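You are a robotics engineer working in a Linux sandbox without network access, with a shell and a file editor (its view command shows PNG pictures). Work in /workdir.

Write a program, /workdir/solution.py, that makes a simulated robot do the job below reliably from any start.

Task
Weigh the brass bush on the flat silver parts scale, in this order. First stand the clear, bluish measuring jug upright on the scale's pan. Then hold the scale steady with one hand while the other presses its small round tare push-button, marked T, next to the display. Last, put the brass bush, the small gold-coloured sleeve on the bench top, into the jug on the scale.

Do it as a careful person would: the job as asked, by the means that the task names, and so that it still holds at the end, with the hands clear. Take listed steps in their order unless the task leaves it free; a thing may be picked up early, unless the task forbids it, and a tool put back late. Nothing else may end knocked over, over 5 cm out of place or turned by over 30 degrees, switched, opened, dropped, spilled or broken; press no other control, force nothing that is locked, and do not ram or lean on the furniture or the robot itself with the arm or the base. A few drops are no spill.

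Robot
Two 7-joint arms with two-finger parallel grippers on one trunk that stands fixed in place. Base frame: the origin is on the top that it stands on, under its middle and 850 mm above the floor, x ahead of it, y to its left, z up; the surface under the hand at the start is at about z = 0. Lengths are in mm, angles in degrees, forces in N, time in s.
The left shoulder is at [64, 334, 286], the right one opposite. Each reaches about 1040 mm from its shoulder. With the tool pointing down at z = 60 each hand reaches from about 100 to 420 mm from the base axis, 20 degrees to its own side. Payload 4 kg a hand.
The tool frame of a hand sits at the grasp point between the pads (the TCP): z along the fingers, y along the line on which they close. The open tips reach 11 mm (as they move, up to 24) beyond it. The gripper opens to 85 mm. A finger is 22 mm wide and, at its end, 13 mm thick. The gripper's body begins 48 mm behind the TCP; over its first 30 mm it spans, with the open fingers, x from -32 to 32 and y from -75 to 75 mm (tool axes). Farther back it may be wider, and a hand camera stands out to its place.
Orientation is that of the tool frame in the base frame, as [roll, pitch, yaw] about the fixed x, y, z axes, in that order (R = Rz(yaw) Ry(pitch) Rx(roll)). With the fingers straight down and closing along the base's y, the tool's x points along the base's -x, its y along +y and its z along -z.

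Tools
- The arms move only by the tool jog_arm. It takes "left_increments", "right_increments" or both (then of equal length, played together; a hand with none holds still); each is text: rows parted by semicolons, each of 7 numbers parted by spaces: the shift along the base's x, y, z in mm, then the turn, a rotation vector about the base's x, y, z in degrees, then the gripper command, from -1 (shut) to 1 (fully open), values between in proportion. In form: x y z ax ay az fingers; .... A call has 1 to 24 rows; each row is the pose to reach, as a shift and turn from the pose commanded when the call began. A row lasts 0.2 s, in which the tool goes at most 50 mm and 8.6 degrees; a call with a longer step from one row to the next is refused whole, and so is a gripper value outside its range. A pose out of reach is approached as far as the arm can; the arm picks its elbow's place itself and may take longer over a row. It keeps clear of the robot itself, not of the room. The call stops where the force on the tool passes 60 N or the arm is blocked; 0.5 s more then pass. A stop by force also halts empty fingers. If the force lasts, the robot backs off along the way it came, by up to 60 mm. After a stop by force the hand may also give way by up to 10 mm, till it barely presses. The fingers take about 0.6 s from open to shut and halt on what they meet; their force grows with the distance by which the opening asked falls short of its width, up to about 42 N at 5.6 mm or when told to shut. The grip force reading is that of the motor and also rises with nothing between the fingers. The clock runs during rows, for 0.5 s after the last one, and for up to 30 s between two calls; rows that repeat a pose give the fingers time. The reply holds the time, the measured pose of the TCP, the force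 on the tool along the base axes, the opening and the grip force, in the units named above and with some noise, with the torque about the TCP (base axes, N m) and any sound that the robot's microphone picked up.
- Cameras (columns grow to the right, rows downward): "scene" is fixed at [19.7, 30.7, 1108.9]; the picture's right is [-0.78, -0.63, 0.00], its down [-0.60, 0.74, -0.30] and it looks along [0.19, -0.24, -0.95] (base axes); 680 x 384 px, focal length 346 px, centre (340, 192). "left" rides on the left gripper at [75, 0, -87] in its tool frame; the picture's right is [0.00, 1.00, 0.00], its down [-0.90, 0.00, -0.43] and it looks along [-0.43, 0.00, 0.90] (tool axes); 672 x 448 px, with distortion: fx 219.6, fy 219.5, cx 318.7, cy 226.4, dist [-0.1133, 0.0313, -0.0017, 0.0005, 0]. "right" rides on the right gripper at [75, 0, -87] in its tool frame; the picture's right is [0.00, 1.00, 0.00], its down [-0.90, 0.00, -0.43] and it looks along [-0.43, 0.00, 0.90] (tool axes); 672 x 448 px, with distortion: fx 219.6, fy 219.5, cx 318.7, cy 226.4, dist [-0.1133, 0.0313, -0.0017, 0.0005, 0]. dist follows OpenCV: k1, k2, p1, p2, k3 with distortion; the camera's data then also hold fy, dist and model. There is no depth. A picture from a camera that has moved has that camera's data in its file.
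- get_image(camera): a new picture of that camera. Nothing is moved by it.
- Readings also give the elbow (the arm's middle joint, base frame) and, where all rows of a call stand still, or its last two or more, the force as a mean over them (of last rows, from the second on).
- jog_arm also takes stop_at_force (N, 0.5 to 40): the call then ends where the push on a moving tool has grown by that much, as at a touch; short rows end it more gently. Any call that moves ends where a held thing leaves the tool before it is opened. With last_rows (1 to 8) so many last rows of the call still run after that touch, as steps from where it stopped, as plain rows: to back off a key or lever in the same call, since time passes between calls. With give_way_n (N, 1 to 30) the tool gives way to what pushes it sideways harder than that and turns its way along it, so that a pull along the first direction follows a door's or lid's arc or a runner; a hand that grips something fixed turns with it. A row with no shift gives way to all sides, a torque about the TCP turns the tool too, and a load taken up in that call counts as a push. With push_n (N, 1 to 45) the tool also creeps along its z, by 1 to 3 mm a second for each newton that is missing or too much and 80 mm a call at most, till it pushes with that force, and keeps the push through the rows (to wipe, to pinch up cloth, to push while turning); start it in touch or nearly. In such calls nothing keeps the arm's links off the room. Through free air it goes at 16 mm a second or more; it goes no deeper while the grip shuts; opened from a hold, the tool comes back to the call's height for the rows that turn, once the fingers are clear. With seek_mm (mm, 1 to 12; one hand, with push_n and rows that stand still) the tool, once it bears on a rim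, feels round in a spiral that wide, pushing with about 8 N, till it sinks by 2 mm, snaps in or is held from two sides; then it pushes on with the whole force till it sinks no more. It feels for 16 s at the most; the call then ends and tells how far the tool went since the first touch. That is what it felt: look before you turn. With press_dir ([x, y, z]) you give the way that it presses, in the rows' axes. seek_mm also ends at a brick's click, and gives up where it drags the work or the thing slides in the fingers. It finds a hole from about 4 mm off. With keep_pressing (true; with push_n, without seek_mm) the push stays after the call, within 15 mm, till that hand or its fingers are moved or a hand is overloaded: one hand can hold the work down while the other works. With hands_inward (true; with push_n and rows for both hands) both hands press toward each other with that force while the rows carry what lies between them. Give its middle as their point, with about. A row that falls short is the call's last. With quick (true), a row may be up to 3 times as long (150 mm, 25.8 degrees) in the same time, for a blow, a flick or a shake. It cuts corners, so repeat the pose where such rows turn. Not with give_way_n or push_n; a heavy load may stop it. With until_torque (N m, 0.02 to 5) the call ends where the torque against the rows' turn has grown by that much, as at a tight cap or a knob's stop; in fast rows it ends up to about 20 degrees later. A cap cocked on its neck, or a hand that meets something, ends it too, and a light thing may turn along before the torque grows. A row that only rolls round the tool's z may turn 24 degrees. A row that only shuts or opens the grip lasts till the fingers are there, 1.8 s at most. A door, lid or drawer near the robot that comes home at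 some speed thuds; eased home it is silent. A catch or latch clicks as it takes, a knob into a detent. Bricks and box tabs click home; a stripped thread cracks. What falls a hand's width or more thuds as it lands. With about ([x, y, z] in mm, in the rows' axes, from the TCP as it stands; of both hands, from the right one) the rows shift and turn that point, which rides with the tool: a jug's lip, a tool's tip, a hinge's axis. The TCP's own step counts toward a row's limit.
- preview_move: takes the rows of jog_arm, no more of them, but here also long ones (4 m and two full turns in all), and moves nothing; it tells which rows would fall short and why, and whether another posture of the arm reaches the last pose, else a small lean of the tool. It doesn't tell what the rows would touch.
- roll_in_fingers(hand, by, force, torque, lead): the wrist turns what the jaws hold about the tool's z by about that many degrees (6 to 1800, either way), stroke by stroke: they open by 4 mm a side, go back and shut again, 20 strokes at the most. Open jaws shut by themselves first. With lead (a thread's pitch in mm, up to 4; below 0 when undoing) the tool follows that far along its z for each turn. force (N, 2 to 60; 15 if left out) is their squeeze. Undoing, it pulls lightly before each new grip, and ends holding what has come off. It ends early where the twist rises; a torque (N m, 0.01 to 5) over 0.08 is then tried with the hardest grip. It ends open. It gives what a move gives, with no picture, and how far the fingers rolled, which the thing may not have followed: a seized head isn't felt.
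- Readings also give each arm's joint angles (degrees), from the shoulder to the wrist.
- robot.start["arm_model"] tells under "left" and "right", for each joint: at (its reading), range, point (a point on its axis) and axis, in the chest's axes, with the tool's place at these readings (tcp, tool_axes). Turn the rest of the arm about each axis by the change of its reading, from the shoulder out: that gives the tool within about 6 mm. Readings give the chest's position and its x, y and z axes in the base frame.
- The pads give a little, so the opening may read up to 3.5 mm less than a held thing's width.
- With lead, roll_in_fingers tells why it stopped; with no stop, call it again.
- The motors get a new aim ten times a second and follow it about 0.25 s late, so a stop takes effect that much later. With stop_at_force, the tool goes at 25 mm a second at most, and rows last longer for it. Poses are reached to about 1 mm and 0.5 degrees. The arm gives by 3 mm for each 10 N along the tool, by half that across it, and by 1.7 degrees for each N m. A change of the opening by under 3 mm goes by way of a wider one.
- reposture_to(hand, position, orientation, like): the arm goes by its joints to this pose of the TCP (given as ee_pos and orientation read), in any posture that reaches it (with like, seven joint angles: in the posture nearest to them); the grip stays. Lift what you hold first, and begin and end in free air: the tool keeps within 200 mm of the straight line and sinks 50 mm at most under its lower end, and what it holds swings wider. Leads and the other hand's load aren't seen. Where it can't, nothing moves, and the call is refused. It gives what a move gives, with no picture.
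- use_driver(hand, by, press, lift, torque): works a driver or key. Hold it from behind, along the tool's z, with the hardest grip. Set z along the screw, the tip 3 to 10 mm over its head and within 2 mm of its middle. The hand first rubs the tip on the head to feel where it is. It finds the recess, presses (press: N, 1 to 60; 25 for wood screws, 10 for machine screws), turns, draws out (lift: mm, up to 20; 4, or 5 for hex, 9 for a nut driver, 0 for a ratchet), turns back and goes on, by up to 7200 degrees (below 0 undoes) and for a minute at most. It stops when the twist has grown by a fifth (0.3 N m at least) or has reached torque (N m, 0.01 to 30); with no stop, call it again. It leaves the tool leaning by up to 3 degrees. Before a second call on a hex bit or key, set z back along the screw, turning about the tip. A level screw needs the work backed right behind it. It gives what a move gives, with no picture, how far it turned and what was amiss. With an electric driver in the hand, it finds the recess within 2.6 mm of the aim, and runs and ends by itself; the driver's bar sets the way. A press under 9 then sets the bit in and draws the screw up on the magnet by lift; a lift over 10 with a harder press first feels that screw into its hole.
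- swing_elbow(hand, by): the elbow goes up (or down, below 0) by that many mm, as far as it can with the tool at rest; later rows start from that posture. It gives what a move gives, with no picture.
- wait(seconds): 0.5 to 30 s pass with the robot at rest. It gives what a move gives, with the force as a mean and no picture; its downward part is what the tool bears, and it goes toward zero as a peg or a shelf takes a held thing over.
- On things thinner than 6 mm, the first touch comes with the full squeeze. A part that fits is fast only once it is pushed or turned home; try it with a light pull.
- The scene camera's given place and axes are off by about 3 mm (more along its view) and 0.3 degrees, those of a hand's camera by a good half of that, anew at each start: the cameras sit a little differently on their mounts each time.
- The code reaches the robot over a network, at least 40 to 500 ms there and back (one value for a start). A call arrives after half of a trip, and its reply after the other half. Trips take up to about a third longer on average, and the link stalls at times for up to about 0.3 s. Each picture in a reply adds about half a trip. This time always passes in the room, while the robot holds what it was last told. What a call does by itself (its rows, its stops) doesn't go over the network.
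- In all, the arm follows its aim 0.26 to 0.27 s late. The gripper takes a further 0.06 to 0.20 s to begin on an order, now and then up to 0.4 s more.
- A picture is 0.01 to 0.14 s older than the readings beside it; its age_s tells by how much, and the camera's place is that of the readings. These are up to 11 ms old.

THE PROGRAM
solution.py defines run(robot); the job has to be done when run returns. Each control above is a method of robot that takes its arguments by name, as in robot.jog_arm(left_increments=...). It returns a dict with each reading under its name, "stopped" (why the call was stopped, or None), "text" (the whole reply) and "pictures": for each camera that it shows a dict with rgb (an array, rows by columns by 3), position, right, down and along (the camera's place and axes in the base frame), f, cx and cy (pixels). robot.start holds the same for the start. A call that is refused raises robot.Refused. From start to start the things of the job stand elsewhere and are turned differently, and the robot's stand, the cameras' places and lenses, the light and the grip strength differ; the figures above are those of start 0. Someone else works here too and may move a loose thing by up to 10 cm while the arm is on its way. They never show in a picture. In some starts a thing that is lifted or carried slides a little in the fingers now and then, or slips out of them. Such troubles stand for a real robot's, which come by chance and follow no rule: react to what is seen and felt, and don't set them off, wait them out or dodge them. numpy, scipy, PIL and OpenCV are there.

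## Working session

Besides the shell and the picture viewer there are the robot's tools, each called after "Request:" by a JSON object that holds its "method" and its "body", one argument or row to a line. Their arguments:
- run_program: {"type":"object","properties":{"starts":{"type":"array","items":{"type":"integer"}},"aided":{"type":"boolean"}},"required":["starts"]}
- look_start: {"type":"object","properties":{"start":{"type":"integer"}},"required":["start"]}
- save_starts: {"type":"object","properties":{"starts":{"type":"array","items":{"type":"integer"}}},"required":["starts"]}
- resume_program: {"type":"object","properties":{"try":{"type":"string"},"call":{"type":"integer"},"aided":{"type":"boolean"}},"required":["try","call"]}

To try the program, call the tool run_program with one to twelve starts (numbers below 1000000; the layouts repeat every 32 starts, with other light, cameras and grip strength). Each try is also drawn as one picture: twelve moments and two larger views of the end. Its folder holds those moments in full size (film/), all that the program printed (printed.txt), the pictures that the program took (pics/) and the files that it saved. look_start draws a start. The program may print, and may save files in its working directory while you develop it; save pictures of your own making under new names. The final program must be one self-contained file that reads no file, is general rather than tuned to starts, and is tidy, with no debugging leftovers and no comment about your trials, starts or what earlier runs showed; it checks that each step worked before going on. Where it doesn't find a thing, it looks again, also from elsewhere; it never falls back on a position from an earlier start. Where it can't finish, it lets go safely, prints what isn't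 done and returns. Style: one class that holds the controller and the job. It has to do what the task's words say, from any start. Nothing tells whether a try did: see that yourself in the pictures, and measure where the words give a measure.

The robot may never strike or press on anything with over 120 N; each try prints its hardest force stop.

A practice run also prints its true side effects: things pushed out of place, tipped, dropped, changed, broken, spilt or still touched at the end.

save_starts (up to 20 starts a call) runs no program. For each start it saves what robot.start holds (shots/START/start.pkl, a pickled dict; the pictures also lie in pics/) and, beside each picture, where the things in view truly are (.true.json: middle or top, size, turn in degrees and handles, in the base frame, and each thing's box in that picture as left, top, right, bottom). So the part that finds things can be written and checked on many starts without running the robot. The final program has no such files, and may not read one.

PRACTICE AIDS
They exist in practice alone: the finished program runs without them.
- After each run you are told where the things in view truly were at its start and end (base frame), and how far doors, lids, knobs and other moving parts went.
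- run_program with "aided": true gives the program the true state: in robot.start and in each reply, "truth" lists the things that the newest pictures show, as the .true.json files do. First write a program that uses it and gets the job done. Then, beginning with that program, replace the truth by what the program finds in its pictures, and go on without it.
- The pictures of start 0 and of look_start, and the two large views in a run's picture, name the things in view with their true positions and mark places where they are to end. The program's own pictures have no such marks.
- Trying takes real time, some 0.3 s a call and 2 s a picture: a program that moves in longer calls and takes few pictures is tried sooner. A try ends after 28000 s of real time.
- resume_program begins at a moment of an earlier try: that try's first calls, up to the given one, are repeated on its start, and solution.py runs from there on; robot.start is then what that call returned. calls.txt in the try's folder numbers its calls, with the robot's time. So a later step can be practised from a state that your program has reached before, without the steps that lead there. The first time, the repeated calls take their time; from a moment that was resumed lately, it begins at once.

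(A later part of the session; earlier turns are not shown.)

```bash
cd /workdir && wc -l src/* && cat src/e_job.py
```

```text
   14 src/a_head.py
  227 src/b_kin.py
   90 src/c_things.py
  349 src/d_vision.py
  827 src/e_job.py
 1507 total


# ---------------------------------------------------------------- the controller and the job
class BushWeigher:
    """Looks, plans and moves both arms; whatever goes wrong in a step raises RuntimeError."""

    STEPS = ("standing the jug on the scale", "taring the scale", "putting the bush into the jug")
    ROUNDS, PATIENCE, TRIES = 32, 9, 5
    HOLD_FORCE = 10.0
    PINCH_OPENING, BUSH_OPENING = 48.0, 62.0
    JUG_HOVER, JUG_CARRY, BUSH_HOVER, TOUCH_HOVER = 95.0, 38.0, 60.0, 32.0
    BUSH_GRIP_HEIGHT, BUSH_DEPTH, DROP_HOVER, LOOKOUT_HEIGHT = 31.0, 54.0, 112.0, 420.0

    def __init__(self, robot):
        self.robot = robot
        self.state = robot.start
        self.opening = {hand: FULL_OPENING for hand in HANDS}
        self.load = {hand: None for hand in HANDS}
        self.free_height = {hand: 0.0 for hand in HANDS}
        self.failed_postures = {hand: [] for hand in HANDS}
        self.poor_grips = []
        self.random = np.random.default_rng(0)
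        self.locators = dict(LOCATORS)
        self.places, self.lost = {}, set(LOCATORS)
        self.empty = (apart(CELLS[..., None, :], ROBOT_FEET) < 110).any(-1)
        self.filled = np.zeros_like(self.empty)
        self.clutter_distance = None
        self.tared = False
        self.steps_done = 0

    # ------------------------------------------------------------ readings
    @staticmethod
    def other(hand):
        return HANDS[hand == "left"]

    def joints(self, hand):
        return np.array(self.state[f"{hand}_joint angles"], float)

    def pose(self, hand):
        axes = Rotation.from_euler("xyz", self.state[f"{hand}_orientation"], degrees=True)
        return pose_from(self.state[f"{hand}_ee_pos"], axes.as_matrix())

    def width(self, hand):
        return self.state[f"{hand}_gripper_width"]

    def tool(self, hand):
        """Balls that cover the gripper and what it holds, in the tool frame."""
        balls = hand_balls(self.width(hand))
        return balls if self.load[hand] is None else np.vstack([balls, self.load[hand]["balls"]])

    def arm(self, hand):
        return arm_balls(hand, self.joints(hand), self.tool(hand))

    def mishap(self, hand, message, joints=None):
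        """An error to raise; later plans will shun the posture in which it came about."""
        self.failed_postures[hand].append(self.joints(hand) if joints is None else joints)
        return RuntimeError(message)

    # ------------------------------------------------------------ looking
    def look(self, camera):
        picture = self.robot.get_image(camera=camera)["pictures"][camera]
        balls = [TRUNK_BALLS]
        for hand in HANDS:
            tool = np.vstack([hand_balls(self.width(hand)), KNUCKLE_BALLS])
            balls += [mirrored(hand, COLUMN_BALLS), arm_balls(hand, self.joints(hand), tool)]
        return make_view(picture, np.vstack(balls))

    def is_credible(self, name, place, eye):
        """A sighting far from the last place counts only for a lost thing, seen steeply."""
        return (alike(place, self.places.get(name), 150)
                or name in self.lost and apart(place, eye) < 1.8 * eye[2])

    def spot(self, names, cameras):
        """Update the places of things from new pictures; tells whether all of them showed."""
        views, all_seen = [self.look(camera) for camera in cameras], True
        for name in names:
            found = ((view["position"], self.locators[name](view, self.places)) for view in views)
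            found = [(np.linalg.norm(eye - place[:3]), place) for eye, place in found
                     if place is not None and self.is_credible(name, place, eye)]
            if not found:
                all_seen = False
                continue
            distance, place = min(found, key=lambda sighting: sighting[0])
            if distance < 450 or not alike(place, self.places.get(name), 25):
                self.places[name] = place
            self.lost.discard(name)
        self.note_clutter(views)
        return all_seen

    def note_clutter(self, views):
        """Keep track of the space that things other than those of the job may fill."""
        for empty, filled in map(carve, views):
            self.empty |= empty
            self.filled |= filled
        for name in self.places.keys() - self.lost:
            self.empty[apart(CELLS, self.places[name]) < FOOTPRINTS[name]] = True
        clutter = np.logical_and.accumulate(~self.empty, -1) & self.filled
        self.clutter_distance = CELL * (ndimage.distance_transform_edt(~clutter) - 0.5)

    def spot_from(self, name, hand):
        """Look for a thing, from close by if this hand's camera shows it."""
        return self.spot([name], [hand]) or self.spot([name], ["scene", self.other(hand)])

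    def confirm(self, name, hand):
        if not self.spot_from(name, hand):
            self.lost.add(name)
            raise self.mishap(hand, f"the {name} is not in sight")

    def check_unmoved(self, name, before, distance, degrees=180.0):
        if not alike(self.places[name], before, distance, degrees):
            raise RuntimeError(f"the {name} is not where it was seen before")

    def mind_jug(self, hand):
        """Before a hand goes down beside the jug, see that it has not been moved into the way."""
        before = self.places.get("jug")
        if before is not None and self.spot_from("jug", hand):
            self.check_unmoved("jug", before, 16)

    def lookouts(self, points):
        """Bring a hand's camera high over each point in turn, and yield that hand."""
        yaws, leans = combinations(range(0, 360, 45), (0, 20))
        for point in points:
            poses = make_pose([*point[:2], self.LOOKOUT_HEIGHT], yaws, 0.0, leans)
            poses[:, :3] -= pose_axes(poses) @ HAND_CAMERA
            options = []
            for hand in HANDS:
                cost, joints = self.rate_poses(hand, poses, 0.0, self.tool(hand),
                                               self.parked_partner(hand), start=self.joints(hand))
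                options += [(cost[k], hand, joints[k, 0]) for k in ranked(cost)[:1]]
            if options:
                _, hand, joints = min(options, key=lambda option: option[0])
                self.travel({hand: joints})
                yield hand

    def search(self, name):
        """If a thing is lost, look for it from above: where it was last, then all over the bench."""
        if name in self.lost:
            last = [self.places[name]] if name in self.places else []
            if not any(self.spot([name], [hand, "scene"])
                       for hand in self.lookouts([*last, *SEARCH_POINTS])):
                raise RuntimeError(f"the {name} cannot be found")

    # ------------------------------------------------------------ moving
    def jog(self, hand, rows, **options):
        """Play rows of shift and turn; returns why the call stopped, if it did."""
        command = 2 * self.opening[hand] / FULL_OPENING - 1
        text = ";".join(" ".join(f"{value:.3f}" for value in (*row, command)) for row in rows)
        self.state = self.robot.jog_arm(**{f"{hand}_increments": text}, **options)
        self.check_load(hand)
        return self.state["stopped"]

    def shift(self, hand, target, speed=120.0, **options):
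        """Move the tool in a straight line; returns why it stopped, if it did."""
        here = self.pose(hand)
        spin = Rotation.from_matrix(pose_axes(target) @ pose_axes(here).T).as_rotvec(degrees=True)
        move = np.concatenate([target[:3] - here[:3], spin])
        count = max(np.linalg.norm(move[:3]) / (0.2 * speed), np.linalg.norm(spin) / 5)
        count = min(int(count) + 1, 24)
        stopped = self.jog(hand, np.linspace(0, move, count + 1)[1:], **options)
        if not stopped and np.linalg.norm(self.pose(hand)[:3] - target[:3]) > 6:
            raise self.mishap(hand, f"the {hand} hand fell short of its aim")
        return stopped

    def rise(self, hand, height, speed=70.0):
        self.shift(hand, raised(self.pose(hand), height), speed)

    def retreat(self, hand):
        """Go straight back up to where the hand is known to be free."""
        for _ in range(2):  # The first move after a slip is cut short.
            height = self.free_height[hand] - self.pose(hand)[2]
            if height > 3:
                self.jog(hand, np.linspace(0, [0, 0, height, 0, 0, 0], int(height / 15) + 2)[1:])
        self.free_height[hand] = 0.0

    def set_opening(self, hand, opening):
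        if opening != self.opening[hand]:
            self.opening[hand] = opening
            self.jog(hand, np.zeros((1, 6)))

    def wait(self, seconds):
        self.state = self.robot.wait(seconds=seconds)

    def follow(self, hand, corners):
        """Go through these postures, in steps short enough to stay on the planned path."""
        for corner in corners:
            start = self.joints(hand)
            if self.lowest(hand, corner) < JUG_HEIGHT + SCALE_TOP < self.lowest(hand, start):
                self.mind_jug(hand)
            count = int(np.abs(corner - start)[:6].max() / 55) + 1
            for joints in np.linspace(start, corner, count + 1)[1:]:
                position, axes = tool_frame(hand, joints)
                orientation = Rotation.from_matrix(axes).as_euler("xyz", degrees=True)
                try:
                    self.state = self.robot.reposture_to(
                        hand=hand, position=position.tolist(), orientation=orientation.tolist(),
                        like=joints.tolist())
                except self.robot.Refused as refusal:
                    raise self.mishap(hand, f"a move was refused: {refusal}", joints) from refusal
                self.free_height[hand] = position[2]
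                self.check_load(hand)
                if self.state["stopped"]:
                    raise self.mishap(hand, f"the {hand} arm was stopped: {self.state['stopped']}")

    def parked(self, hand):
        """A posture with the hand raised on its own side, out of the other arm's way."""
        joints = self.joints(hand)
        if np.abs(joints - PARKED)[:6].max() < 8:
            return joints
        return np.append(PARKED[:6], np.clip(joints[6], -150, 150))

    def travel(self, goals):
        """Take the arms to these postures, in an order in which neither blocks the other.

        An arm that has no goal is parked.
        """
        a, b = sorted(((hand, goals.get(hand, self.parked(hand))) for hand in HANDS),
                      key=lambda move: move[0] in goals)
        a_aside, b_aside = ((hand, self.parked(hand)) for hand, _ in (a, b))
        for moves in ([a, b], [b, a], [b_aside, a, b], [a_aside, b, a],
                      [a_aside, b_aside, a, b], [b_aside, a_aside, b, a]):
            routes = self.routes(moves)
            if routes is not None:
                for hand, corners in routes:
                    self.follow(hand, corners)
                return
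        for hand, goal in goals.items():
            self.failed_postures[hand].append(goal)
        raise RuntimeError("the arms have no free way")

    # ------------------------------------------------------------ planning
    def clearance(self, hand, balls, partner, touching=None):
        """Least gap from an arm's balls to the robot, the bench and the known things.

        touching is the name of a thing that the fingers may meet, and how far the rest of the
        hand may go down into it.
        """
        fixed = [TRUNK_BALLS, mirrored(self.other(hand), COLUMN_BALLS)]
        gap = gaps(balls, np.vstack(fixed + ([] if partner is None else [partner]))).min(-1)
        lower, upper = balls[..., UPPER_ARM_BALLS + 3:, :], balls[..., :UPPER_ARM_BALLS, :]
        gap = np.minimum(gap, gaps(lower, mirrored(hand, COLUMN_BALLS)).min(-1))
        gap = np.minimum(gap, gaps(lower, upper).min(-1))
        body = balls[..., :BODY_BALLS, :]
        gap = np.minimum(gap, (body[..., 2] - body[..., 3]).min(-1) - SCALE_TOP)
        for name in POSTS.keys() & self.places.keys():
            posts = np.c_[on_thing(self.places[name], POSTS[name][:, :3]), POSTS[name][:, 3:]]
            if touching and name == touching[0]:
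                near = 2 * post_gaps(body, posts - [0, 0, touching[1], 0, 0])
            else:
                near = post_gaps(balls, posts)
            gap = np.minimum(gap, near.min(-1))
        return gap

    def clutter_cost(self, balls):
        """How near the balls come to space that other things on the bench may fill."""
        cells = np.moveaxis((balls[..., :3] - CELLS[0, 0, 0]) / CELL, -1, 0)
        gap = ndimage.map_coordinates(self.clutter_distance, cells, order=1, mode="nearest")
        gap += np.maximum(balls[..., 2] - CLUTTER_TOP, 0) - balls[..., 3]
        return 12 * np.sqrt((shortfall(np.maximum(gap, -15), 30) ** 2).sum(-1))

    def posture_cost(self, hand, joints, tool, partner, touching=None):
        """How cramped postures are; infinite for those that cannot be used."""
        cost = np.full(joints.shape[:-1], np.inf)
        usable = joint_room(joints) > 2.5
        parts = [np.zeros(0)]
        for start in range(0, usable.sum(), 1000):
            chunk = joints[usable][start:start + 1000]
            balls = arm_balls(hand, chunk, tool)
            gap = self.clearance(hand, balls, partner, touching)
            part = (40 * shortfall(joint_room(chunk), 18) + 10 * shortfall(abs(chunk[:, 5]), 20)
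                    + 50 * shortfall(gap, 40) + self.clutter_cost(balls))
            for failed in self.failed_postures[hand]:
                part += 80 * shortfall(np.abs(chunk - failed).max(-1), 40)
            parts.append(np.where(gap > 3, part, np.inf))
        cost[usable] = np.concatenate(parts)
        return cost

    def rate_poses(self, hand, poses, hover, tool, partner, touching=None, start=None):
        """Cost of coming down onto each pose from above, and the postures above and on it."""
        joints = solve_arm(hand, raised(poses, hover)[:, None], ARM_STYLES)
        natural = (joint_room(joints) > 2.5) & (np.abs(joints[..., [2, 4]]).max(-1) < 115)
        index, style = np.nonzero(natural)
        above = joints[index, style]
        pairs = np.stack([above, nudge_arm(hand, poses[index], above)], 1)
        cost = self.posture_cost(hand, pairs, tool, partner, touching).max(-1)
        cost += 0.1 * np.abs(ARM_STYLES[style, 0]) + 0.05 * np.abs(above[:, [2, 4]]).sum(-1)
        if start is not None:
            cost += 0.04 * np.abs(above - start).max(-1)
        best_cost, best = np.full(len(poses), np.inf), np.zeros((len(poses), 2, 7))
        for k in np.argsort(-cost):
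            best_cost[index[k]], best[index[k]] = cost[k], pairs[k]
        return best_cost, best

    def parked_partner(self, hand):
        return arm_balls(self.other(hand), PARKED, hand_balls(FULL_OPENING))

    def lowest(self, hand, joints):
< truncated lines 303-527 >
...[2] - 25
        self.shift(hand, floor, speed=20, stop_at_force=3)
        self.let_go(hand)

    def recover(self):
        """Set down whatever is held and lift both hands off the work."""
        for hand in HANDS:
            if self.load[hand] is not None:
                self.put_back(hand)
            self.retreat(hand)

    # ------------------------------------------------------------ step 1: the jug
    def jug_targets(self):
        """Places for the jug on the pan, and a cost for a handle that points at the display."""
        scale, turns = self.places["scale"], np.arange(-180.0, 180.0, 30.0)
        places = np.c_[np.tile(on_thing(scale, PAN), (len(turns), 1)), scale[3] + 90 + turns]
        return places, 20 * (turns / 180) ** 2

    def plan_pinch(self):
        """The hand for the jug, its posture above it, and the pinch as a function of its place."""
        grasps = combinations((-120, -90, -60, 60, 90, 120), (1, -1), (0, -14, 14, -28, 28))
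        targets, target_cost = self.jug_targets()
        pinches = pinch_pose(self.places["jug"], grasps)
        tool, options = hand_balls(self.PINCH_OPENING), []
        for hand in HANDS:
            cost, joints = self.rate_poses(hand, pinches, self.JUG_HOVER, tool,
                                           self.parked_partner(hand), ("jug", 0), self.joints(hand))
            cost += 0.6 * np.abs(grasps[2])
            options += [(cost[k], hand, joints[k, 0], grasps[:, k])
                        for k in np.nonzero(np.isfinite(cost))[0]]
        best = np.inf, None
        for cost, hand, above, grasp in sorted(options, key=lambda option: option[0]):
            if cost > best[0]:
                break
            onward, _ = self.rate_poses(hand, pinch_pose(targets, grasp), self.JUG_CARRY - SCALE_TOP,
                                        tool, self.parked_partner(hand), ("jug", 0), above)
            if cost + (onward + target_cost).min() < best[0]:
                best = cost + (onward + target_cost).min(), (hand, above, grasp)
        if best[1] is None:
            raise RuntimeError("no hand can take the jug to the scale")
        hand, above, grasp = best[1]
        return hand, above, lambda place: pinch_pose(place, grasp)

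    def stand_jug_on_scale(self):
        hand, _, grasp_pose = plan = self.plan_pinch()
        self.pick_up("jug", plan, self.PINCH_OPENING, self.JUG_HOVER, (1.8, 12.0))
        self.rise(hand, self.JUG_CARRY - self.load[hand]["place"][2])
        hover = self.JUG_CARRY - SCALE_TOP
        for _ in range(self.TRIES):
            targets, cost = self.jug_targets()
            choice = self.carry(hand, grasp_pose(targets), hover, cost)
            self.confirm("scale", hand)
            target = np.append(on_thing(self.places["scale"], PAN), targets[choice, 3])
            if apart(target, targets[choice]) > 20:
                continue
            self.shift(hand, raised(grasp_pose(target), hover))
            touched = self.shift(hand, raised(grasp_pose(target), -25), speed=12, stop_at_force=3)
            self.spot(["scale"], [hand])
            if touched and apart(target, on_thing(self.places["scale"], PAN)) < 14:
                self.let_go(hand)
                return
            self.retreat(hand)
        raise RuntimeError("the jug cannot be set on the pan")

    # ------------------------------------------------------------ step 2: the tare
    def touches(self, hand, spots):
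        """Ways to put the shut fingers on one of these spots of the scale, cheapest first.

        Each is its cost, the arm's balls there, the posture above, and the spot, yaw and lean.
        """
        scale, tool = self.places["scale"], hand_balls(0.0)
        index, turns, leans = combinations(range(len(spots)), range(0, 360, 18),
                                           (-34, -24, -15, 24, 34, 44, 55, 66))
        spots = spots[index.astype(int)]
        rear = spots[:, 1] > 0
        spots[:, 1] += rear * TIP_HALF_EDGE * np.abs(heading(turns)[:, 0])
        poses = touch_pose(on_thing(scale, spots), scale[3] + turns, leans)
        cost, joints = self.rate_poses(hand, poses, self.TOUCH_HOVER, tool, None,
                                       start=self.joints(hand))
        outward = -np.sign(leans) * heading(turns)[:, 1]
        rim_cost = np.where(outward > 0.8, 45 - 30 * outward, np.inf)
        cost += 0.2 * np.abs(leans) + np.where(rear, rim_cost, 0)
        return [(cost[k], arm_balls(hand, joints[k, 1], tool), joints[k, 0],
                 (spots[k], poses[k, 3], leans[k])) for k in ranked(cost)]

    def plan_tare(self):
        """The holding hand, then the posture above and the touch for it and for the other hand."""
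        best = np.inf, None
        for holder in HANDS:
            holds = self.touches(holder, HOLD_SPOTS)
            if not holds:
                continue
            hold_cost, hold_balls = (np.array([hold[k] for hold in holds]) for k in (0, 1))
            for press_cost, press_balls, *press in self.touches(self.other(holder), BUTTON[None]):
                gap = gaps(hold_balls, press_balls).min(-1)
                cost = np.where(gap > 10, press_cost + hold_cost + 60 * shortfall(gap, 55), np.inf)
                if cost.min() < best[0]:
                    best = cost.min(), (holder, holds[cost.argmin()][2:], press)
        if best[1] is None:
            raise RuntimeError("the two hands cannot reach the scale together")
        return best[1]

    def aim_at_scale(self, hand, touch, planned):
        """The pose for a touch, after a close look at the scale."""
        spot, yaw, lean = touch
        self.confirm("scale", hand)
        self.check_unmoved("scale", planned, 18, 8)
        return touch_pose(on_thing(self.places["scale"], spot), yaw, lean)

    def hold_scale(self, hand, pose):
        if (self.shift(hand, raised(pose, 12), stop_at_force=4)
                or not self.shift(hand, raised(pose, -8), speed=8, stop_at_force=3)):
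            raise self.mishap(hand, "the holding hand did not come down on the scale")
        self.jog(hand, np.zeros((8, 6)), push_n=self.HOLD_FORCE, press_dir=[0, 0, -1],
                 keep_pressing=True)
        self.check_hold(hand, pose)

    def check_hold(self, hand, pose):
        if (self.state[f"{hand}_contact_force"][2] < 0.4 * self.HOLD_FORCE
                or abs(self.pose(hand)[2] - pose[2]) > 8):
            raise self.mishap(hand, "the scale is not held")

    def press_button(self, hand, pose):
        """Press till the button clicks, trying close beside the aim if it does not."""
        for aside in [np.zeros(3), *(6 * heading(pose[3] + np.array([0, 180, 90, 270])))]:
            aim = pose + np.append(aside, np.zeros(3))
            if self.shift(hand, raised(aim, 7), speed=60, stop_at_force=4):
                break
            self.shift(hand, raised(aim, -8), speed=5, stop_at_force=6)
            clicked = "click" in str(self.state.get("heard"))
            self.rise(hand, 10, speed=10)
            if clicked:
                return
        raise self.mishap(hand, "the tare button did not click")

    def display_is_zero(self):
        """Read the display, from above if need be; where it is illegible, the click must do."""
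        scale = self.places["scale"]
        points = on_thing(scale, DISPLAY + [[0, -20, 0], [0, -110, 0]])
        for camera in itertools.chain(HANDS, self.lookouts(points)):
            zero = read_display(self.look(camera), scale)
            if zero is not None:
                return zero
        return True

    def tare(self):
        planned = self.places["scale"]
        holder, (over_hold, hold), (over_button, press) = self.plan_tare()
        presser = self.other(holder)
        for hand in HANDS:
            self.set_opening(hand, 0.0)
        self.travel({holder: over_hold, presser: over_button})
        pose = self.aim_at_scale(holder, hold, planned)
        self.hold_scale(holder, pose)
        self.press_button(presser, self.aim_at_scale(presser, press, self.places["scale"]))
        self.wait(2.0)  # The scale takes its zero a moment after the button is let go.
        self.check_hold(holder, pose)
        self.jog(holder, np.outer(range(1, 7), [0, 0, 1, 0, 0, 0]))
        self.recover()
        self.tared = self.display_is_zero()
        if not self.tared:
            raise self.mishap(holder, "the display does not read zero", over_hold)

    # ------------------------------------------------------------ step 3: the bush
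    def bush_pose(self, place, yaw, lean):
        return make_pose(place[:3] + self.BUSH_GRIP_HEIGHT * UP, yaw, 0.0, lean)

    def drop_poses(self, width):
        """Tool poses as deep in the tapering jug as leaves the fingers room to open, and their cost.

        They have most room when they close along the line from the handle to the spout.
        """
        jug = self.places["jug"]
        turns, leans = combinations(range(0, 360, 15), (0, -10, 10, -20, 20))
        roomy = np.abs(np.sin(np.radians(turns))) > 0.95
        mouth = jug[:3] + JUG_HEIGHT * UP - 3 * np.outer(roomy, heading(jug[3]))
        poses = make_pose(mouth, jug[3] + turns, 0.0, leans)
        depth = self.BUSH_DEPTH - 4.3 * max(width - 2 * BUSH_SLEEVE, 0) - np.abs(leans) - 14 * ~roomy
        poses[:, :2] += KNUCKLE_SETBACK * pose_axes(poses)[:, :2, 2]
        askew = np.minimum(np.abs(np.cos(np.radians(turns))), 0.5)
        cost = 0.8 * np.abs(leans) + 12 * askew + 8 * ~roomy
        return raised(poses, -np.maximum(depth, 12)), cost

    def plan_bush_grip(self):
        """The hand for the bush, its posture above it, and the grip as a function of its place."""
        yaws, leans = combinations(range(0, 360, 15), range(-48, 49, 12))
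        grips = self.bush_pose(self.places["bush"], yaws, leans)
        drops, drop_cost = self.drop_poses(2 * BUSH_SLEEVE)
        tool, best = hand_balls(self.BUSH_OPENING), (np.inf, None)
        for hand in HANDS:
            partner = self.parked_partner(hand)
            cost, joints = self.rate_poses(hand, grips, self.BUSH_HOVER, tool, partner,
                                           ("bush", 0), self.joints(hand))
            onward, _ = self.rate_poses(hand, drops, self.DROP_HOVER, hand_balls(2 * BUSH_SLEEVE),
                                        partner, ("jug", self.BUSH_DEPTH))
            cost += 0.2 * np.abs(leans) + (leans / 9) ** 2 + (onward + drop_cost).min()
            cost += sum(30 * np.cos(np.radians(yaws - yaw)) ** 4 for yaw in self.poor_grips)
            if cost.min() < best[0]:
                k = cost.argmin()
                best = cost[k], (hand, joints[k, 0], yaws[k], leans[k])
        if best[1] is None:
            raise RuntimeError("no hand can take the bush to the jug")
        hand, above, yaw, lean = best[1]
        return hand, above, lambda place: self.bush_pose(place, yaw, lean)

    def take_bush(self):
        """Lift the bush and return the hand; if it is caught by the flange, try other ways first."""
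        hand, *_ = plan = self.plan_bush_grip()
        self.pick_up("bush", plan, self.BUSH_OPENING, self.BUSH_HOVER, (22.0, 51.0))
        self.locators["bush"] = locate_handled_bush
        if self.width(hand) > BUSH_SLEEVE + BUSH_FLANGE and len(self.poor_grips) < 3:
            self.poor_grips.append(self.pose(hand)[3])
            self.forget_load(hand)
            self.set_opening(hand, self.BUSH_OPENING)
            raise RuntimeError("the bush sits badly between the fingers")
        self.poor_grips.clear()
        self.rise(hand, 45.0)
        return hand

    def release_in_jug(self, hand):
        """Open the fingers no more than needed, for the jug is narrow, and draw them out."""
        width = self.width(hand)
        self.forget_load(hand)
        for extra in (4, 8, 14):
            self.set_opening(hand, width + extra)
            self.set_opening(hand, 10.0)
            if self.width(hand) < 16:
                break
            self.rise(hand, 20)
        self.retreat(hand)

    def put_bush_in_jug(self):
        hand = self.take_bush()
        for _ in range(self.TRIES):
            width = self.width(hand)
            poses, cost = self.drop_poses(width)
            choice = self.carry(hand, poses, self.DROP_HOVER, cost, ("jug", self.BUSH_DEPTH))
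            self.confirm("jug", hand)
            if not self.jug_is_on_pan():
                raise RuntimeError("the jug has left the middle of the pan")
            pose = self.drop_poses(width)[0][choice]
            if not alike(pose, poses[choice], 20, 20):
                continue
            self.shift(hand, raised(pose, self.DROP_HOVER - 8))
            touched = self.shift(hand, pose, speed=25, stop_at_force=3)
            depth = self.places["jug"][2] + JUG_HEIGHT - self.pose(hand)[2]
            if depth > 5:
                if touched:
                    self.rise(hand, min(depth, 35))
                self.release_in_jug(hand)
                return
            self.retreat(hand)
        raise RuntimeError("the bush does not go into the jug")

    # ------------------------------------------------------------ the whole job
    def do_next_step(self):
        """See which steps have worked so far, and do the first one that has not."""
        self.spot(LOCATORS, CAMERAS)
        self.search("scale")
        self.search("jug")
        self.steps_done = 0
        if not self.jug_is_on_pan():
            self.tared = self.tared and self.bush_is_in_jug()
            return self.stand_jug_on_scale()
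        self.steps_done = 1
        if not self.tared:
            return self.tare()
        self.steps_done = 2
        self.search("bush")
        if not self.bush_is_in_jug():
            return self.put_bush_in_jug()
        self.steps_done = 3

    def jug_is_on_pan(self):
        return apart(self.places["jug"], on_thing(self.places["scale"], PAN)) < 21

    def bush_is_in_jug(self):
        return alike(self.places["jug"], self.places.get("bush"), JUG_FOOT)

    def clear_hands(self):
        self.travel({})

    def attempt(self, action):
        """Free the hands and act; returns what went wrong, if anything."""
        try:
            self.recover()
            action()
        except (RuntimeError, self.robot.Refused) as trouble:
            print(f"Setback: {trouble}.")
            return str(trouble)
        return None

    def run(self):
        troubles = []
        for _ in range(self.ROUNDS):
            trouble = self.attempt(self.do_next_step)
            troubles += [trouble] if trouble else []
            if self.steps_done == len(self.STEPS) or troubles.count(trouble) == self.PATIENCE:
                break
        undone = list(self.STEPS[self.steps_done:])
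        if all(self.attempt(self.clear_hands) for _ in range(self.TRIES)):
            undone.append("clearing the hands")
        print("Not done: " + ", ".join(undone) + "." if undone else "Done.")


def run(robot):
    BushWeigher(robot).run()
```

```bash
cd /workdir && sed -n 300,530p src/e_job.py
```

```text
    def gap(self, hand, joints):
        return self.clearance(hand, arm_balls(hand, joints, self.tool(hand)),
                              self.arm(self.other(hand)))

    def is_free(self, hand, corners, margin):
        """Whether a path keeps a margin, and its height, wherever its two ends do."""
        path = joint_path(corners)
        room, height = joint_room(path), self.lowest(hand, path)
        if (room.min() < min(2, room[[0, -1]].min())
                or height.min() < min(CLUTTER_TOP, height[[0, -1]].min() - 6)):
            return False
        gap = self.gap(hand, path)
        return gap.min() > min(margin, gap[[0, -1]].min() - 3)

    def way_up(self, hand, joints):
        """Postures from this one steeply up to above all clutter."""
        reach, angle, righting = combinations((0, 25, 55), range(0, 360, 45), (0, 12))
        corners = [joints]
        while self.lowest(hand, corners[-1]) < CLUTTER_TOP:
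            pose = pose_from(*tool_frame(hand, corners[-1]))
            poses = np.tile(raised(pose, min(55, CLUTTER_TOP + 15 - self.lowest(hand, corners[-1]))),
                            (len(reach), 1))
            poses[:, :3] += reach[:, None] * heading(angle)
            poses[:, 5] -= np.clip(pose[5], -righting, righting)
            options = nudge_arm(hand, poses, np.tile(corners[-1], (len(poses), 1)))
            cost = 0.1 * (reach + righting) + self.posture_cost(
                hand, options, self.tool(hand), self.arm(self.other(hand)))
            free = (options[k] for k in ranked(cost)
                    if self.is_free(hand, [corners[-1], options[k]], 12))
            corners.append(next(free, None))
            if corners[-1] is None or len(corners) > 12:
                raise RuntimeError(f"the {hand} arm has no way up")
        return self.straightened(hand, corners)

    def straightened(self, hand, corners):
        """Leave out the corners that hardly change a path."""
        def clutter(some):
            return self.clutter_cost(arm_balls(hand, joint_path(some), self.tool(hand))).max()

        kept, index = [corners[0]], 0
        while index < len(corners) - 1:
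            for end in range(len(corners) - 1, index, -1):
                short = [corners[index], corners[end]]
                if end == index + 1 or (self.is_free(hand, short, 20)
                                        and clutter(short) < clutter(corners[index:end + 1]) + 2):
                    break
            kept.append(corners[end])
            index = end
        return kept

    def way_across(self, hand, first, last):
        """Postures to pass between two high ones, so as to miss the robot itself."""
        spread = np.array([35, 25, 30, 25, 20, 25, 10.0]) * self.random.uniform(0.2, 1.5, (800, 1))
        vias = (first + last) / 2 + spread * self.random.normal(size=spread.shape)
        vias = vias[(joint_room(vias) > 8) & (self.lowest(hand, vias) > CLUTTER_TOP)]
        vias = vias[self.gap(hand, vias) > 35]
        length = np.linalg.norm(vias - first, axis=-1) + np.linalg.norm(vias - last, axis=-1)
        for detour in itertools.chain([[]], vias[np.argsort(length), None], zip(vias, vias[1:])):
            if self.is_free(hand, [first, *detour, last], 25):
                return list(detour)
        raise RuntimeError(f"the {hand} arm has no way across")

    def route(self, hand, goal):
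        """Postures that lead to goal: up, across above all clutter, and down."""
        start = self.joints(hand)
        if np.abs(goal - start).max() < 1.5:
            return []
        if gaps(arm_balls(hand, goal, self.tool(hand)), self.arm(self.other(hand))).min() < 6:
            raise RuntimeError(f"the other arm is in the {hand} one's place")
        track = tool_frame(hand, joint_path([start, goal]))[0]
        if (apart(track, track[-1]).max() < 110 and np.abs(goal - start).max() < 60
                and self.is_free(hand, [start, goal], 20)):
            return [goal]
        up, down = self.way_up(hand, start), self.way_up(hand, goal)[::-1]
        return up[1:] + self.way_across(hand, up[-1], down[0]) + down

    def routes(self, moves):
        """Routes for moves in a row, each planned for where the others leave the arms, or None."""
        readings, routes = self.state, []
        try:
            for hand, goal in moves:
                routes.append((hand, self.route(hand, goal)))
                self.state = {**self.state, f"{hand}_joint angles": goal}
        except RuntimeError:
            return None
        finally:
            self.state = readings
        return routes

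    def low_route(self, hand, goal):
        """Cost and postures of the best way to carry a load to goal, low over the bench."""
        start = self.joints(hand)
        ends = pose_from(*tool_frame(hand, np.array([start, goal])))
        yaws = np.unwrap(pose_from(*tool_frame(hand, joint_path([start, goal])))[:, 3], period=360)
        ends[:, 3] = yaws[[0, -1]]
        length = max(apart(*ends), 1.0)
        count = int(max(length / 150, np.abs(goal - start)[:6].max() / 35)) + 1
        climbs = [(0.0, 1.0)]
        if ends[1, 2] > ends[0, 2] + 40:
            climbs = [(max(1 - 220 / length, 0), max(1 - 150 / length, 0.01)),
                      (0.0, np.clip(1 - 150 / length, 0.01, 0.15))]
        best = np.inf, None
        for early, climb in enumerate(climbs):
            share = np.linspace(0, 1, max(count, 2) + 1)
            share = np.union1d(share[np.abs(share[:, None] - climb).min(-1) > 0.1], [0, *climb, 1])
            guide = start + np.outer(share, goal - start)
            bow = np.outer(np.sin(np.pi * share), heading(bearing(ends[1] - ends[0]) + 90))
            for bulge in (0, -50, 50, -110, 110, -180, 180, -260, 260):
                poses = ends[0] + np.outer(share, ends[1] - ends[0])
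                poses[:, :3] += bulge * bow
                poses[:, 2] = np.interp(share, climb, ends[:, 2])
                corners = nudge_arm(hand, poses, guide)
                if np.isnan(corners).any() or np.abs(np.diff(corners[:, :6], axis=0)).max() > 54:
                    continue
                path = joint_path(corners)
                gap = self.gap(hand, path)
                path = path[np.argmax((gap > 3) | (gap < gap[0] - 3)):]  # A tight spot may be left.
                cost = self.posture_cost(hand, path, self.tool(hand), self.arm(self.other(hand)))
                cost = (cost.max() + cost.mean()) / 2 + 0.05 * abs(bulge) + 6 * early
                if cost < best[0]:
                    best = cost, corners[1:]
        return best

    def carry(self, hand, poses, hover, extra_cost, touching=None):
        """Carry the load to above the best of these poses; returns that pose's index."""
        tool = self.tool(hand)
        cost, joints = self.rate_poses(hand, poses, hover, tool, self.arm(self.other(hand)),
                                       touching, self.joints(hand))
        cost += extra_cost
        routes = {k: self.low_route(hand, joints[k, 0]) for k in ranked(cost)[:4]}
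        if not routes:
            raise RuntimeError(f"the {hand} hand cannot get there with its load")
        best = min(routes, key=lambda k: cost[k] + routes[k][0])
        if not np.isfinite(routes[best][0]):
            self.travel({hand: joints[best, 0]})
        elif self.load[hand]["name"] == "jug":
            self.feel_way(hand, routes[best][1])
        else:
            self.follow(hand, routes[best][1])
        return best

    def feel_way(self, hand, corners):
        """Take the jug through these postures so slowly that a touch stops it."""
        self.check_jug_hangs(hand)
        for corner in corners:
            met = self.shift(hand, pose_from(*tool_frame(hand, corner)), speed=25, stop_at_force=3)
            self.check_jug_hangs(hand)
            if met:
                raise self.mishap(hand, "the jug met something on its way")
            self.free_height[hand] = self.pose(hand)[2]
            if np.abs(corner - self.joints(hand)).max() > 6:
                self.follow(hand, [corner])

    # ------------------------------------------------------------ picking up and letting go
    def pick_up(self, name, plan, opening, hover, widths):
        """Come down on a thing while watching it, and grip it."""
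        hand, above, grasp_pose = plan
        planned = self.places[name]
        self.set_opening(hand, opening)
        self.travel({hand: above})
        for height in (hover - 22, 0.0):
            self.confirm(name, hand)
            self.check_unmoved(name, planned, 20, 20 if name == "jug" else 180)
            place = np.append(self.places[name][:3], planned[3])
            if self.shift(hand, raised(grasp_pose(place), height), speed=25, stop_at_force=5):
                raise self.mishap(hand, f"the fingers met something on the way down to the {name}")
        self.spot([name], [hand])
        self.check_unmoved(name, place, 12)
        self.set_opening(hand, 0.0)
        if not widths[0] < self.width(hand) < widths[1]:
            self.set_opening(hand, opening)
            raise self.mishap(hand, f"the fingers missed the {name}")
        here = self.pose(hand)
        balls = placed(HELD_BALLS[name], place[:3] - here[:3], turn(2, place[3]))
        self.load[hand] = {"name": name, "width": self.width(hand), "from": here, "place": place,
                           "balls": placed(balls, np.zeros(3), pose_axes(here).T), "go back": True}
        del self.places[name]

    def place_under(self, hand):
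        """Where the load would stand if it were lowered."""
        load, pose = self.load[hand], self.pose(hand)
        turned = pose[3] - load["from"][3]
        position = pose[:3] + turn(2, turned) @ (load["place"][:3] - load["from"][:3])
        return standing(np.append(position, load["place"][3] + turned), self.places["scale"])

    def forget_load(self, hand):
        """From now on expect the load to stand under the hand, till a picture shows it."""
        name, place = self.load[hand]["name"], self.place_under(hand)
        self.places[name], self.load[hand] = place, None
        self.lost.add(name)
        self.free_height[hand] = max(self.free_height[hand], place[2] + POSTS[name][0, 2] + 60)

    def check_load(self, hand):
        load = self.load[hand]
        if load is not None and self.width(hand) < 0.4 * load["width"]:
            self.forget_load(hand)
            raise RuntimeError(f"the {load['name']} slipped out of the {hand} hand")

    def check_jug_hangs(self, hand):
        """A jug that has slid down onto the bench is to be let go there, if clear of the scale."""
        self.wait(0.5)
        self.check_load(hand)
        if self.state[f"{hand}_mean force"][2] > -JUG_WEIGHT / 2:
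            foot = within_thing(self.places["scale"], self.place_under(hand)[:3])
            self.load[hand]["go back"] &= (np.abs(foot[:2]) < SCALE_HALF + JUG_FOOT).all()
            raise RuntimeError("the jug has slid down in the fingers")

    def let_go(self, hand):
        self.forget_load(hand)
        self.set_opening(hand, self.width(hand) + 30)
        self.retreat(hand)

    def put_back(self, hand):
        """Set the load down where it was taken from or, if it is not to go back, where it is."""
        load = self.load[hand]
        if load["go back"]:
            load["go back"] = False
            self.rise(hand, 20.0)
            self.carry(hand, load["from"][None], 58.0, 0.0)
        floor = self.pose(hand)
        floor[2] = load["from"][2] - load["place"][2] - 25
        self.shift(hand, floor, speed=20, stop_at_force=3)
        self.let_go(hand)

    def recover(self):
        """Set down whatever is held and lift both hands off the work."""
        for hand in HANDS:
            if self.load[hand] is not None:
                self.put_back(hand)
            self.retreat(hand)
```

```bash
cd /workdir && cat src/a_head.py src/b_kin.py src/c_things.py
```

```text
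"""Weigh the brass bush: jug onto the scale, tare while holding the scale, bush into the jug.

Lengths are in mm, angles in degrees and forces in N, all in the robot's base frame.
"""
import itertools

import cv2
import numpy as np
from scipy import ndimage, optimize
from scipy.spatial.transform import Rotation

HANDS = ("left", "right")
CAMERAS = ("scene", *HANDS)
UP = np.array([0.0, 0.0, 1.0])

# ---------------------------------------------------------------- the robot's shape
# The left arm, stretched upward; the right arm is its mirror image.
MIRROR = {"left": np.array([1.0, 1.0, 1.0]), "right": np.array([1.0, -1.0, 1.0])}
SHOULDER = np.array([60.0, 330.0, 285.7])
ROBOT_FEET = np.array([SHOULDER, np.zeros(3), SHOULDER * MIRROR["right"]])
JOINT_STEPS = np.array([[0, 0, 0], [0, 0, 0], [0, 11.8, 210.4], [0, 0, 210.4],
                        [0, -12.8, 208.4], [0, 0, 105.9], [0, -0.3, 309.5]])
UPPER_ARM, FOREARM, WRIST_TO_TCP = 420.8, 314.3, 309.5
JOINT_LOW = np.array([-175.0, -126, -175, 2, -175, -117, -175])
JOINT_HIGH = np.array([175.0, 126, 175, 145, 175, 117, 175])
TIP_REACH, TIP_HALF_WIDTH, KNUCKLE_SETBACK, FULL_OPENING = 24.0, 11.0, 27.0, 85.0
TIP_HALF_EDGE, HAND_CAMERA = 10.0, np.array([75.0, 0.0, -87.0])

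# Balls that cover an arm: link, then x, y, z and radius in that link's frame.
ARM_BALLS = np.array([
    [1, 0, 18, 85, 56], [1, 0, 12, 150, 52], [2, 0, 0, 0, 52], [2, 0, 0, 65, 52],
    [2, 0, 8, 135, 56], [2, 0, 18, 210, 56], [2, 0, -34, 210, 56],
    [3, 0, -34, 75, 46], [3, 0, -20, 145, 44], [4, 0, 0, 0, 42], [4, 0, -8, 55, 44],
    [4, 0, 18, 106, 46], [4, 0, -18, 106, 46], [5, 0, 10, 55, 44], [5, 0, 0, 105, 43]])
UPPER_ARM_BALLS = 7
# Balls that cover the gripper's body and its cameras, in the tool frame.
PALM_BALLS = np.array([
    [0, 0, -170, 44], [50, 24, -182, 33], [50, -24, -182, 33], [0, 0, -128, 43],
    [-38, 0, -135, 22], [0, 0, -90, 42], [0, 44, -78, 27], [0, -44, -78, 27], [78, 0, -94, 25]])
KNUCKLE_BALLS = np.array([[0, 66, -45, 14], [0, -66, -45, 14], [0, 62, -65, 16], [0, -62, -65, 16]])
BODY_BALLS = len(ARM_BALLS) + len(PALM_BALLS)

ARM_STYLES = np.array(list(itertools.product((0, -15, 15, -35, 35), (1, -1), (1, -1))))
PARKED = np.array([-25.0, 0, 0, 90, 0, 90, 0])


def ball_chain(start, end, radius, spacing=None):
    """Balls (x, y, z, radius) along a line."""
    count = int(np.linalg.norm(np.subtract(end, start)) / (spacing or radius)) + 2
    return np.c_[np.linspace(start, end, count), np.full(count, radius)]


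TRUNK_BALLS = np.vstack(
    [[[0, 0, 15, 60], [-135, 0, 830, 95]],
     ball_chain((45, 0, 85), (-100, 0, 95), 44, 36),
     ball_chain((-10, 0, 120), (-155, 0, 740), 24, 28)])
COLUMN_BALLS = np.vstack([ball_chain((60, 330, 20), (60, 330, 200), 54, 46),
                          [[60, 352, 280, 58], [60, 310, 280, 58]]])


def mirrored(hand, balls):
    return balls * np.append(MIRROR[hand], 1.0)


def hand_balls(opening):
    """Balls that cover the gripper at this opening, in the tool frame."""
    half, ahead = opening / 2, TIP_REACH - 13 * (opening / FULL_OPENING) ** 3
    fingers = [[0, side * y, z, r] for side in (1, -1) for y, z, r in (
        (half + 4, ahead - 13, 13), (half + 8, ahead - 34, 17), (half + 18, ahead - 55, 21),
        (38 + half / 2, -52, 19), (half / 2 + 6, -48, 23))]
    return np.vstack([PALM_BALLS, fingers])


# ---------------------------------------------------------------- geometry and kinematics
def turn(axis, degrees):
    """Rotation matrices about the coordinate axis 0, 1 or 2."""
    angle = np.radians(degrees)
    i, j = (axis + 1) % 3, (axis + 2) % 3
    matrix = np.zeros(np.shape(angle) + (3, 3))
    matrix[..., axis, axis] = 1
    matrix[..., i, i] = matrix[..., j, j] = np.cos(angle)
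    matrix[..., j, i] = np.sin(angle)
    matrix[..., i, j] = -matrix[..., j, i]
    return matrix


def apply(matrix, vector):
    return np.einsum("...ij,...j->...i", matrix, vector)


def unit(vector):
    return vector / np.maximum(np.linalg.norm(vector, axis=-1, keepdims=True), 1e-9)


def wrap(degrees):
    return (degrees + 180.0) % 360.0 - 180.0


def heading(degrees):
    """Level unit vectors."""
    return turn(2, degrees)[..., 0]


def bearing(vector):
    return np.degrees(np.arctan2(vector[..., 1], vector[..., 0]))


def make_pose(position, yaw, tilt=0.0, lean=0.0):
    """Tool poses as x, y, z, yaw, tilt, lean.

    The fingers point down with the hand's camera toward yaw; lean swings them toward that
    side, tilt swings them along the line on which they close.
    """
    position = np.asarray(position, float)
    return np.stack(np.broadcast_arrays(*np.moveaxis(position, -1, 0), yaw, tilt, lean), -1)


def pose_axes(pose):
    return (turn(2, pose[..., 3]) @ turn(0, pose[..., 4]) @ turn(1, -pose[..., 5])
            @ np.diag([1.0, -1.0, -1.0]))


def pose_from(position, axes):
    yaw, tilt, lean = Rotation.from_matrix(axes * [1, -1, -1]).as_euler("ZXY", degrees=True).T
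    return make_pose(position, yaw, tilt, -lean)


def raised(pose, height):
    return pose + np.multiply.outer(height, [0, 0, 1.0, 0, 0, 0])


def placed(balls, position, axes):
    """Balls given in a frame, for one or many poses of that frame."""
    centres = balls[:, :3] @ np.swapaxes(axes, -1, -2) + np.asarray(position)[..., None, :]
    radii = np.broadcast_to(balls[:, 3:], centres.shape[:-1] + (1,))
    return np.concatenate([centres, radii], -1)


def gaps(balls, others):
    """Distance from each ball to the nearest of the others."""
    centres, targets = balls[..., :3], np.swapaxes(others[..., :3], -1, -2)
    squared = ((centres ** 2).sum(-1)[..., None] - 2 * centres @ targets
               + (targets ** 2).sum(-2)[..., None, :])
    return (np.sqrt(np.maximum(squared, 0)) - others[..., None, :, 3]).min(-1) - balls[..., 3]


def link_frames(joints):
    """Origins and axes of the left arm's links; the last is the tool frame."""
    angles = joints * [-1, 1, 1, 1, 1, 1, 1] + [0, 0, 0, 0, 0, 0, 180]
    origin, axes, frames = SHOULDER, np.eye(3), []
    for k, step in enumerate(JOINT_STEPS):
        origin = origin + axes @ step
        axes = axes @ turn(1 if k % 2 else 2, angles[..., k])
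        frames.append((origin, axes))
    return frames


def mirrored_frame(hand, position, axes):
    return position * MIRROR[hand], axes * np.outer(MIRROR[hand], MIRROR[hand])


def tool_frame(hand, joints):
    return mirrored_frame(hand, *link_frames(joints)[-1])


def arm_balls(hand, joints, tool):
    """Balls that cover the moving arm, followed by the given balls of the tool frame."""
    frames = link_frames(joints)
    parts = [placed(ARM_BALLS[ARM_BALLS[:, 0] == k, 1:], *frames[k]) for k in range(1, 6)]
    parts.append(placed(mirrored(hand, tool), *frames[6]))
    return mirrored(hand, np.concatenate(parts, -2))


def zyz_angles(matrix, sign):
    """Angles a, b, c of Rz(a) Ry(b) Rz(c), with b of the given sign."""
    first = np.arctan2(sign * matrix[..., 1, 2], sign * matrix[..., 0, 2])
    last = np.arctan2(sign * matrix[..., 2, 1], -sign * matrix[..., 2, 0])
    return np.degrees([first, sign * np.arccos(np.clip(matrix[..., 2, 2], -1, 1)), last])


def solve_arm(hand, pose, style):
    """Joint angles for tool poses, NaN where there are none.

    A style is the elbow's swing from its highest place and the signs of joints 2 and 6.
    """
    position, axes = mirrored_frame(hand, pose[..., :3], pose_axes(pose))
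    swing, shoulder_sign, wrist_sign = np.moveaxis(np.asarray(style, float), -1, 0)
    swing = np.radians(swing)[..., None]
    wrist = position - WRIST_TO_TCP * axes[..., 2] - SHOULDER
    for _ in range(3):
        span = np.linalg.norm(wrist, axis=-1)
        cosine = (span ** 2 - UPPER_ARM ** 2 - FOREARM ** 2) / (2 * UPPER_ARM * FOREARM)
        bend = np.arccos(np.clip(cosine, -1, 1))
        lift = np.arctan2(FOREARM * np.sin(bend), UPPER_ARM + FOREARM * np.cos(bend))[..., None]
        along = unit(wrist)
        side = unit(np.cross(UP, along))
        outward = np.cos(swing) * np.cross(along, side) + np.sin(swing) * side
        upper = np.cos(lift) * along + np.sin(lift) * outward
        hinge = np.cross(outward, along)
        elbow_axes = np.stack([np.cross(hinge, upper), hinge, upper], -1)
        q1, q2, q3 = zyz_angles(elbow_axes, shoulder_sign)
        q4 = np.broadcast_to(np.degrees(bend), q1.shape)
        rest = np.swapaxes(elbow_axes @ turn(1, q4), -1, -2) @ axes @ turn(2, 180.0)
        joints = np.stack([-q1, q2, q3, q4, *zyz_angles(rest, wrist_sign)], -1)
        miss = position - link_frames(joints)[-1][0]
        wrist = wrist + miss
    return np.where(np.linalg.norm(miss, axis=-1, keepdims=True) < 4.0, joints, np.nan)


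def nudge_arm(hand, pose, joints):
    """Joint angles for tool poses, found near the given ones; NaN where there are none."""
    position, axes = mirrored_frame(hand, pose[..., :3], pose_axes(pose))
    for _ in range(7):
        frames = link_frames(joints)
        tcp, facing = frames[-1]
        spins = [frame[..., 1 if k % 2 else 2] * (1 if k else -1)
                 for k, (_, frame) in enumerate(frames)]
        jacobian = np.stack([np.concatenate([np.cross(spin, tcp - origin), 300 * spin], -1)
                             for spin, (origin, _) in zip(spins, frames)], -1)
        miss = np.concatenate([position - tcp, 150 * np.cross(facing, axes, axis=-2).sum(-1)], -1)
        transposed = np.swapaxes(jacobian, -1, -2)
        step = transposed @ np.linalg.solve(jacobian @ transposed + 100 * np.eye(6), miss[..., None])
        joints = joints + np.clip(np.degrees(step[..., 0]), -20, 20)
    return np.where(np.linalg.norm(miss, axis=-1, keepdims=True) < 2.0, joints, np.nan)


def joint_path(corners, step=3.0):
    """Closely spaced postures on straight lines through the given ones."""
    return np.vstack([np.linspace(a, b, int(np.abs(b - a).max() / step) + 2)
                      for a, b in zip(corners[:-1], corners[1:])])


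def combinations(*values):
    """All combinations of the given values, as one array for each."""
    return np.array(list(itertools.product(*values)), float).T


def joint_room(joints):
    """Degrees left to the nearest joint limit."""
    room = np.minimum(joints - JOINT_LOW, JOINT_HIGH - joints).min(-1)
    return np.nan_to_num(room, nan=-1.0)


# ---------------------------------------------------------------- the things of the job
# A thing's place is x, y, z of the middle of its foot and its yaw.
SCALE_HALF, SCALE_CORNER, SCALE_TOP = np.array([85.0, 110.0]), 18.0, 18.0
PAN = np.array([0.0, 18.0, SCALE_TOP])
BUTTON, BUTTON_RADIUS = np.array([54.7, -86.2, 21.0]), 9.0
DISPLAY, DISPLAY_HALF = np.array([0.0, -86.0, SCALE_TOP]), np.array([30.0, 12.0])
# A hold must stay off the pan, or its force is tared too: beside the display or on the rear rim.
HOLD_SPOTS = np.array([[-62, -87, SCALE_TOP], *([x, 104, SCALE_TOP] for x in (-52, 0, 52))])

# The jug's yaw points along its handle; the spout is opposite.
JUG_HEIGHT, JUG_RIM, JUG_FOOT, JUG_SPOUT = 145.0, 60.0, 49.0, 72.0
JUG_WEIGHT, PINCH_DEPTH = 1.6, 33.0
JUG_SLOPE = np.degrees(np.arctan((JUG_RIM - JUG_FOOT) / JUG_HEIGHT))
JUG_BALLS = np.array(
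    [[*(JUG_FOOT + z / 13 - 25) * heading(angle)[:2], z, 29]
     for z in (22, 70, 120) for angle in range(0, 360, 60)]
    + [[-52, 0, 130, 22], [80, 0, 118, 22], [93, 0, 85, 18], [93, 0, 50, 18]])
HANDLE_LINE = np.array([[x, 0.0, z] for x, z in (
    (68, 125), (76, 125), (84, 124), (92, 120), (96, 108), (96, 92), (96, 76), (95, 58))])

BUSH_HEIGHT, BUSH_SLEEVE, BUSH_FLANGE = 32.0, 15.0, 20.0
# Cones with about the bush's silhouette: height of the foot, radius there and at the top, length.
BUSH_STANDING, BUSH_LYING = (0.0, BUSH_FLANGE, BUSH_SLEEVE, BUSH_HEIGHT), (13.0, 17.0, 17.0, 10.0)

# Upright cones that enclose a thing: x, y, top, radius there and taper, in its own frame.
POSTS = {"jug": np.array([[0, 0, JUG_HEIGHT, 61, 0.075], [74, 0, 134, 13, 0], [92, 0, 132, 13, 0],
                          [-58, 0, JUG_HEIGHT, 15, 0.3]]),
         "bush": np.array([[0, 0, BUSH_HEIGHT, BUSH_FLANGE, 0]])}
HELD_BALLS = {"jug": JUG_BALLS, "bush": np.array([[0, 0, BUSH_HEIGHT / 2, 25.0]])}
FOOTPRINTS = {"scale": 130.0, "jug": 100.0, "bush": 35.0}

# Cells of the space over the bench, up to the height that other things on it may have.
CLUTTER_TOP, CELL = 290.0, 20.0
CELLS = np.stack(np.mgrid[-400:900:CELL, -1000:1000:CELL, 30:CLUTTER_TOP:CELL], -1)
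SEARCH_POINTS = np.array([[250, -180, 0], [250, 180, 0], [220, -560, 0], [220, 560, 0],
                          [500, -250, 0], [500, 250, 0], [-100, -560, 0], [-100, 560, 0]], float)


def on_thing(place, offset):
    """Base-frame points from points in a thing's own frame."""
    return place[..., :3] + apply(turn(2, place[..., 3]), np.asarray(offset, float))


def within_thing(place, point):
    """Points in a thing's own frame from base-frame points."""
    return (point - place[:3]) @ turn(2, place[3])


def apart(a, b):
    """Level distance between places or points."""
    return np.linalg.norm(a[..., :2] - b[..., :2], axis=-1)


def post_gaps(balls, posts):
    """Distance from each ball to the nearest upright cone."""
    above = balls[..., None, 2] - posts[:, 2]
    aside = apart(balls[..., None, :], posts) - posts[:, 3] - posts[:, 4] * np.minimum(above, 0)
    return np.hypot(np.maximum(aside, 0), np.maximum(above, 0)).min(-1) - balls[..., 3]


def pinch_pose(jug, grasp):
    """Tool poses that pinch the jug's wall; a grasp is angle from the handle, side and lean.

    The pinch is as deep as the palm allows, so that the pads keep a sliding jug upright.
    """
    angle, side, lean = grasp
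    outward = jug[..., 3] + angle
    depth = np.expand_dims(PINCH_DEPTH - (lean / 7) ** 2, -1)
    wall = (JUG_RIM - 2 - depth / 13) * heading(outward) + (JUG_HEIGHT - depth) * UP
    return make_pose(jug[..., :3] + wall, outward + 90 * side, JUG_SLOPE * side, lean)


def touch_pose(point, yaw, lean):
    """Tool poses that put the lowest edge of the shut fingertips on a point."""
    pose = make_pose(point, yaw, 0.0, lean)
    edge = np.stack(np.broadcast_arrays(-TIP_HALF_WIDTH * np.sign(lean), 0.0, TIP_REACH), -1)
    pose[..., :3] -= apply(pose_axes(pose), edge)
    return pose


def shortfall(value, enough):
    """0 where a value is large enough, rising to 1 as it falls to zero."""
    return np.maximum(1 - value / enough, 0) ** 2


def ranked(cost):
    """Indices of the finite costs, cheapest first."""
    return np.argsort(cost)[:np.isfinite(cost).sum()]
```

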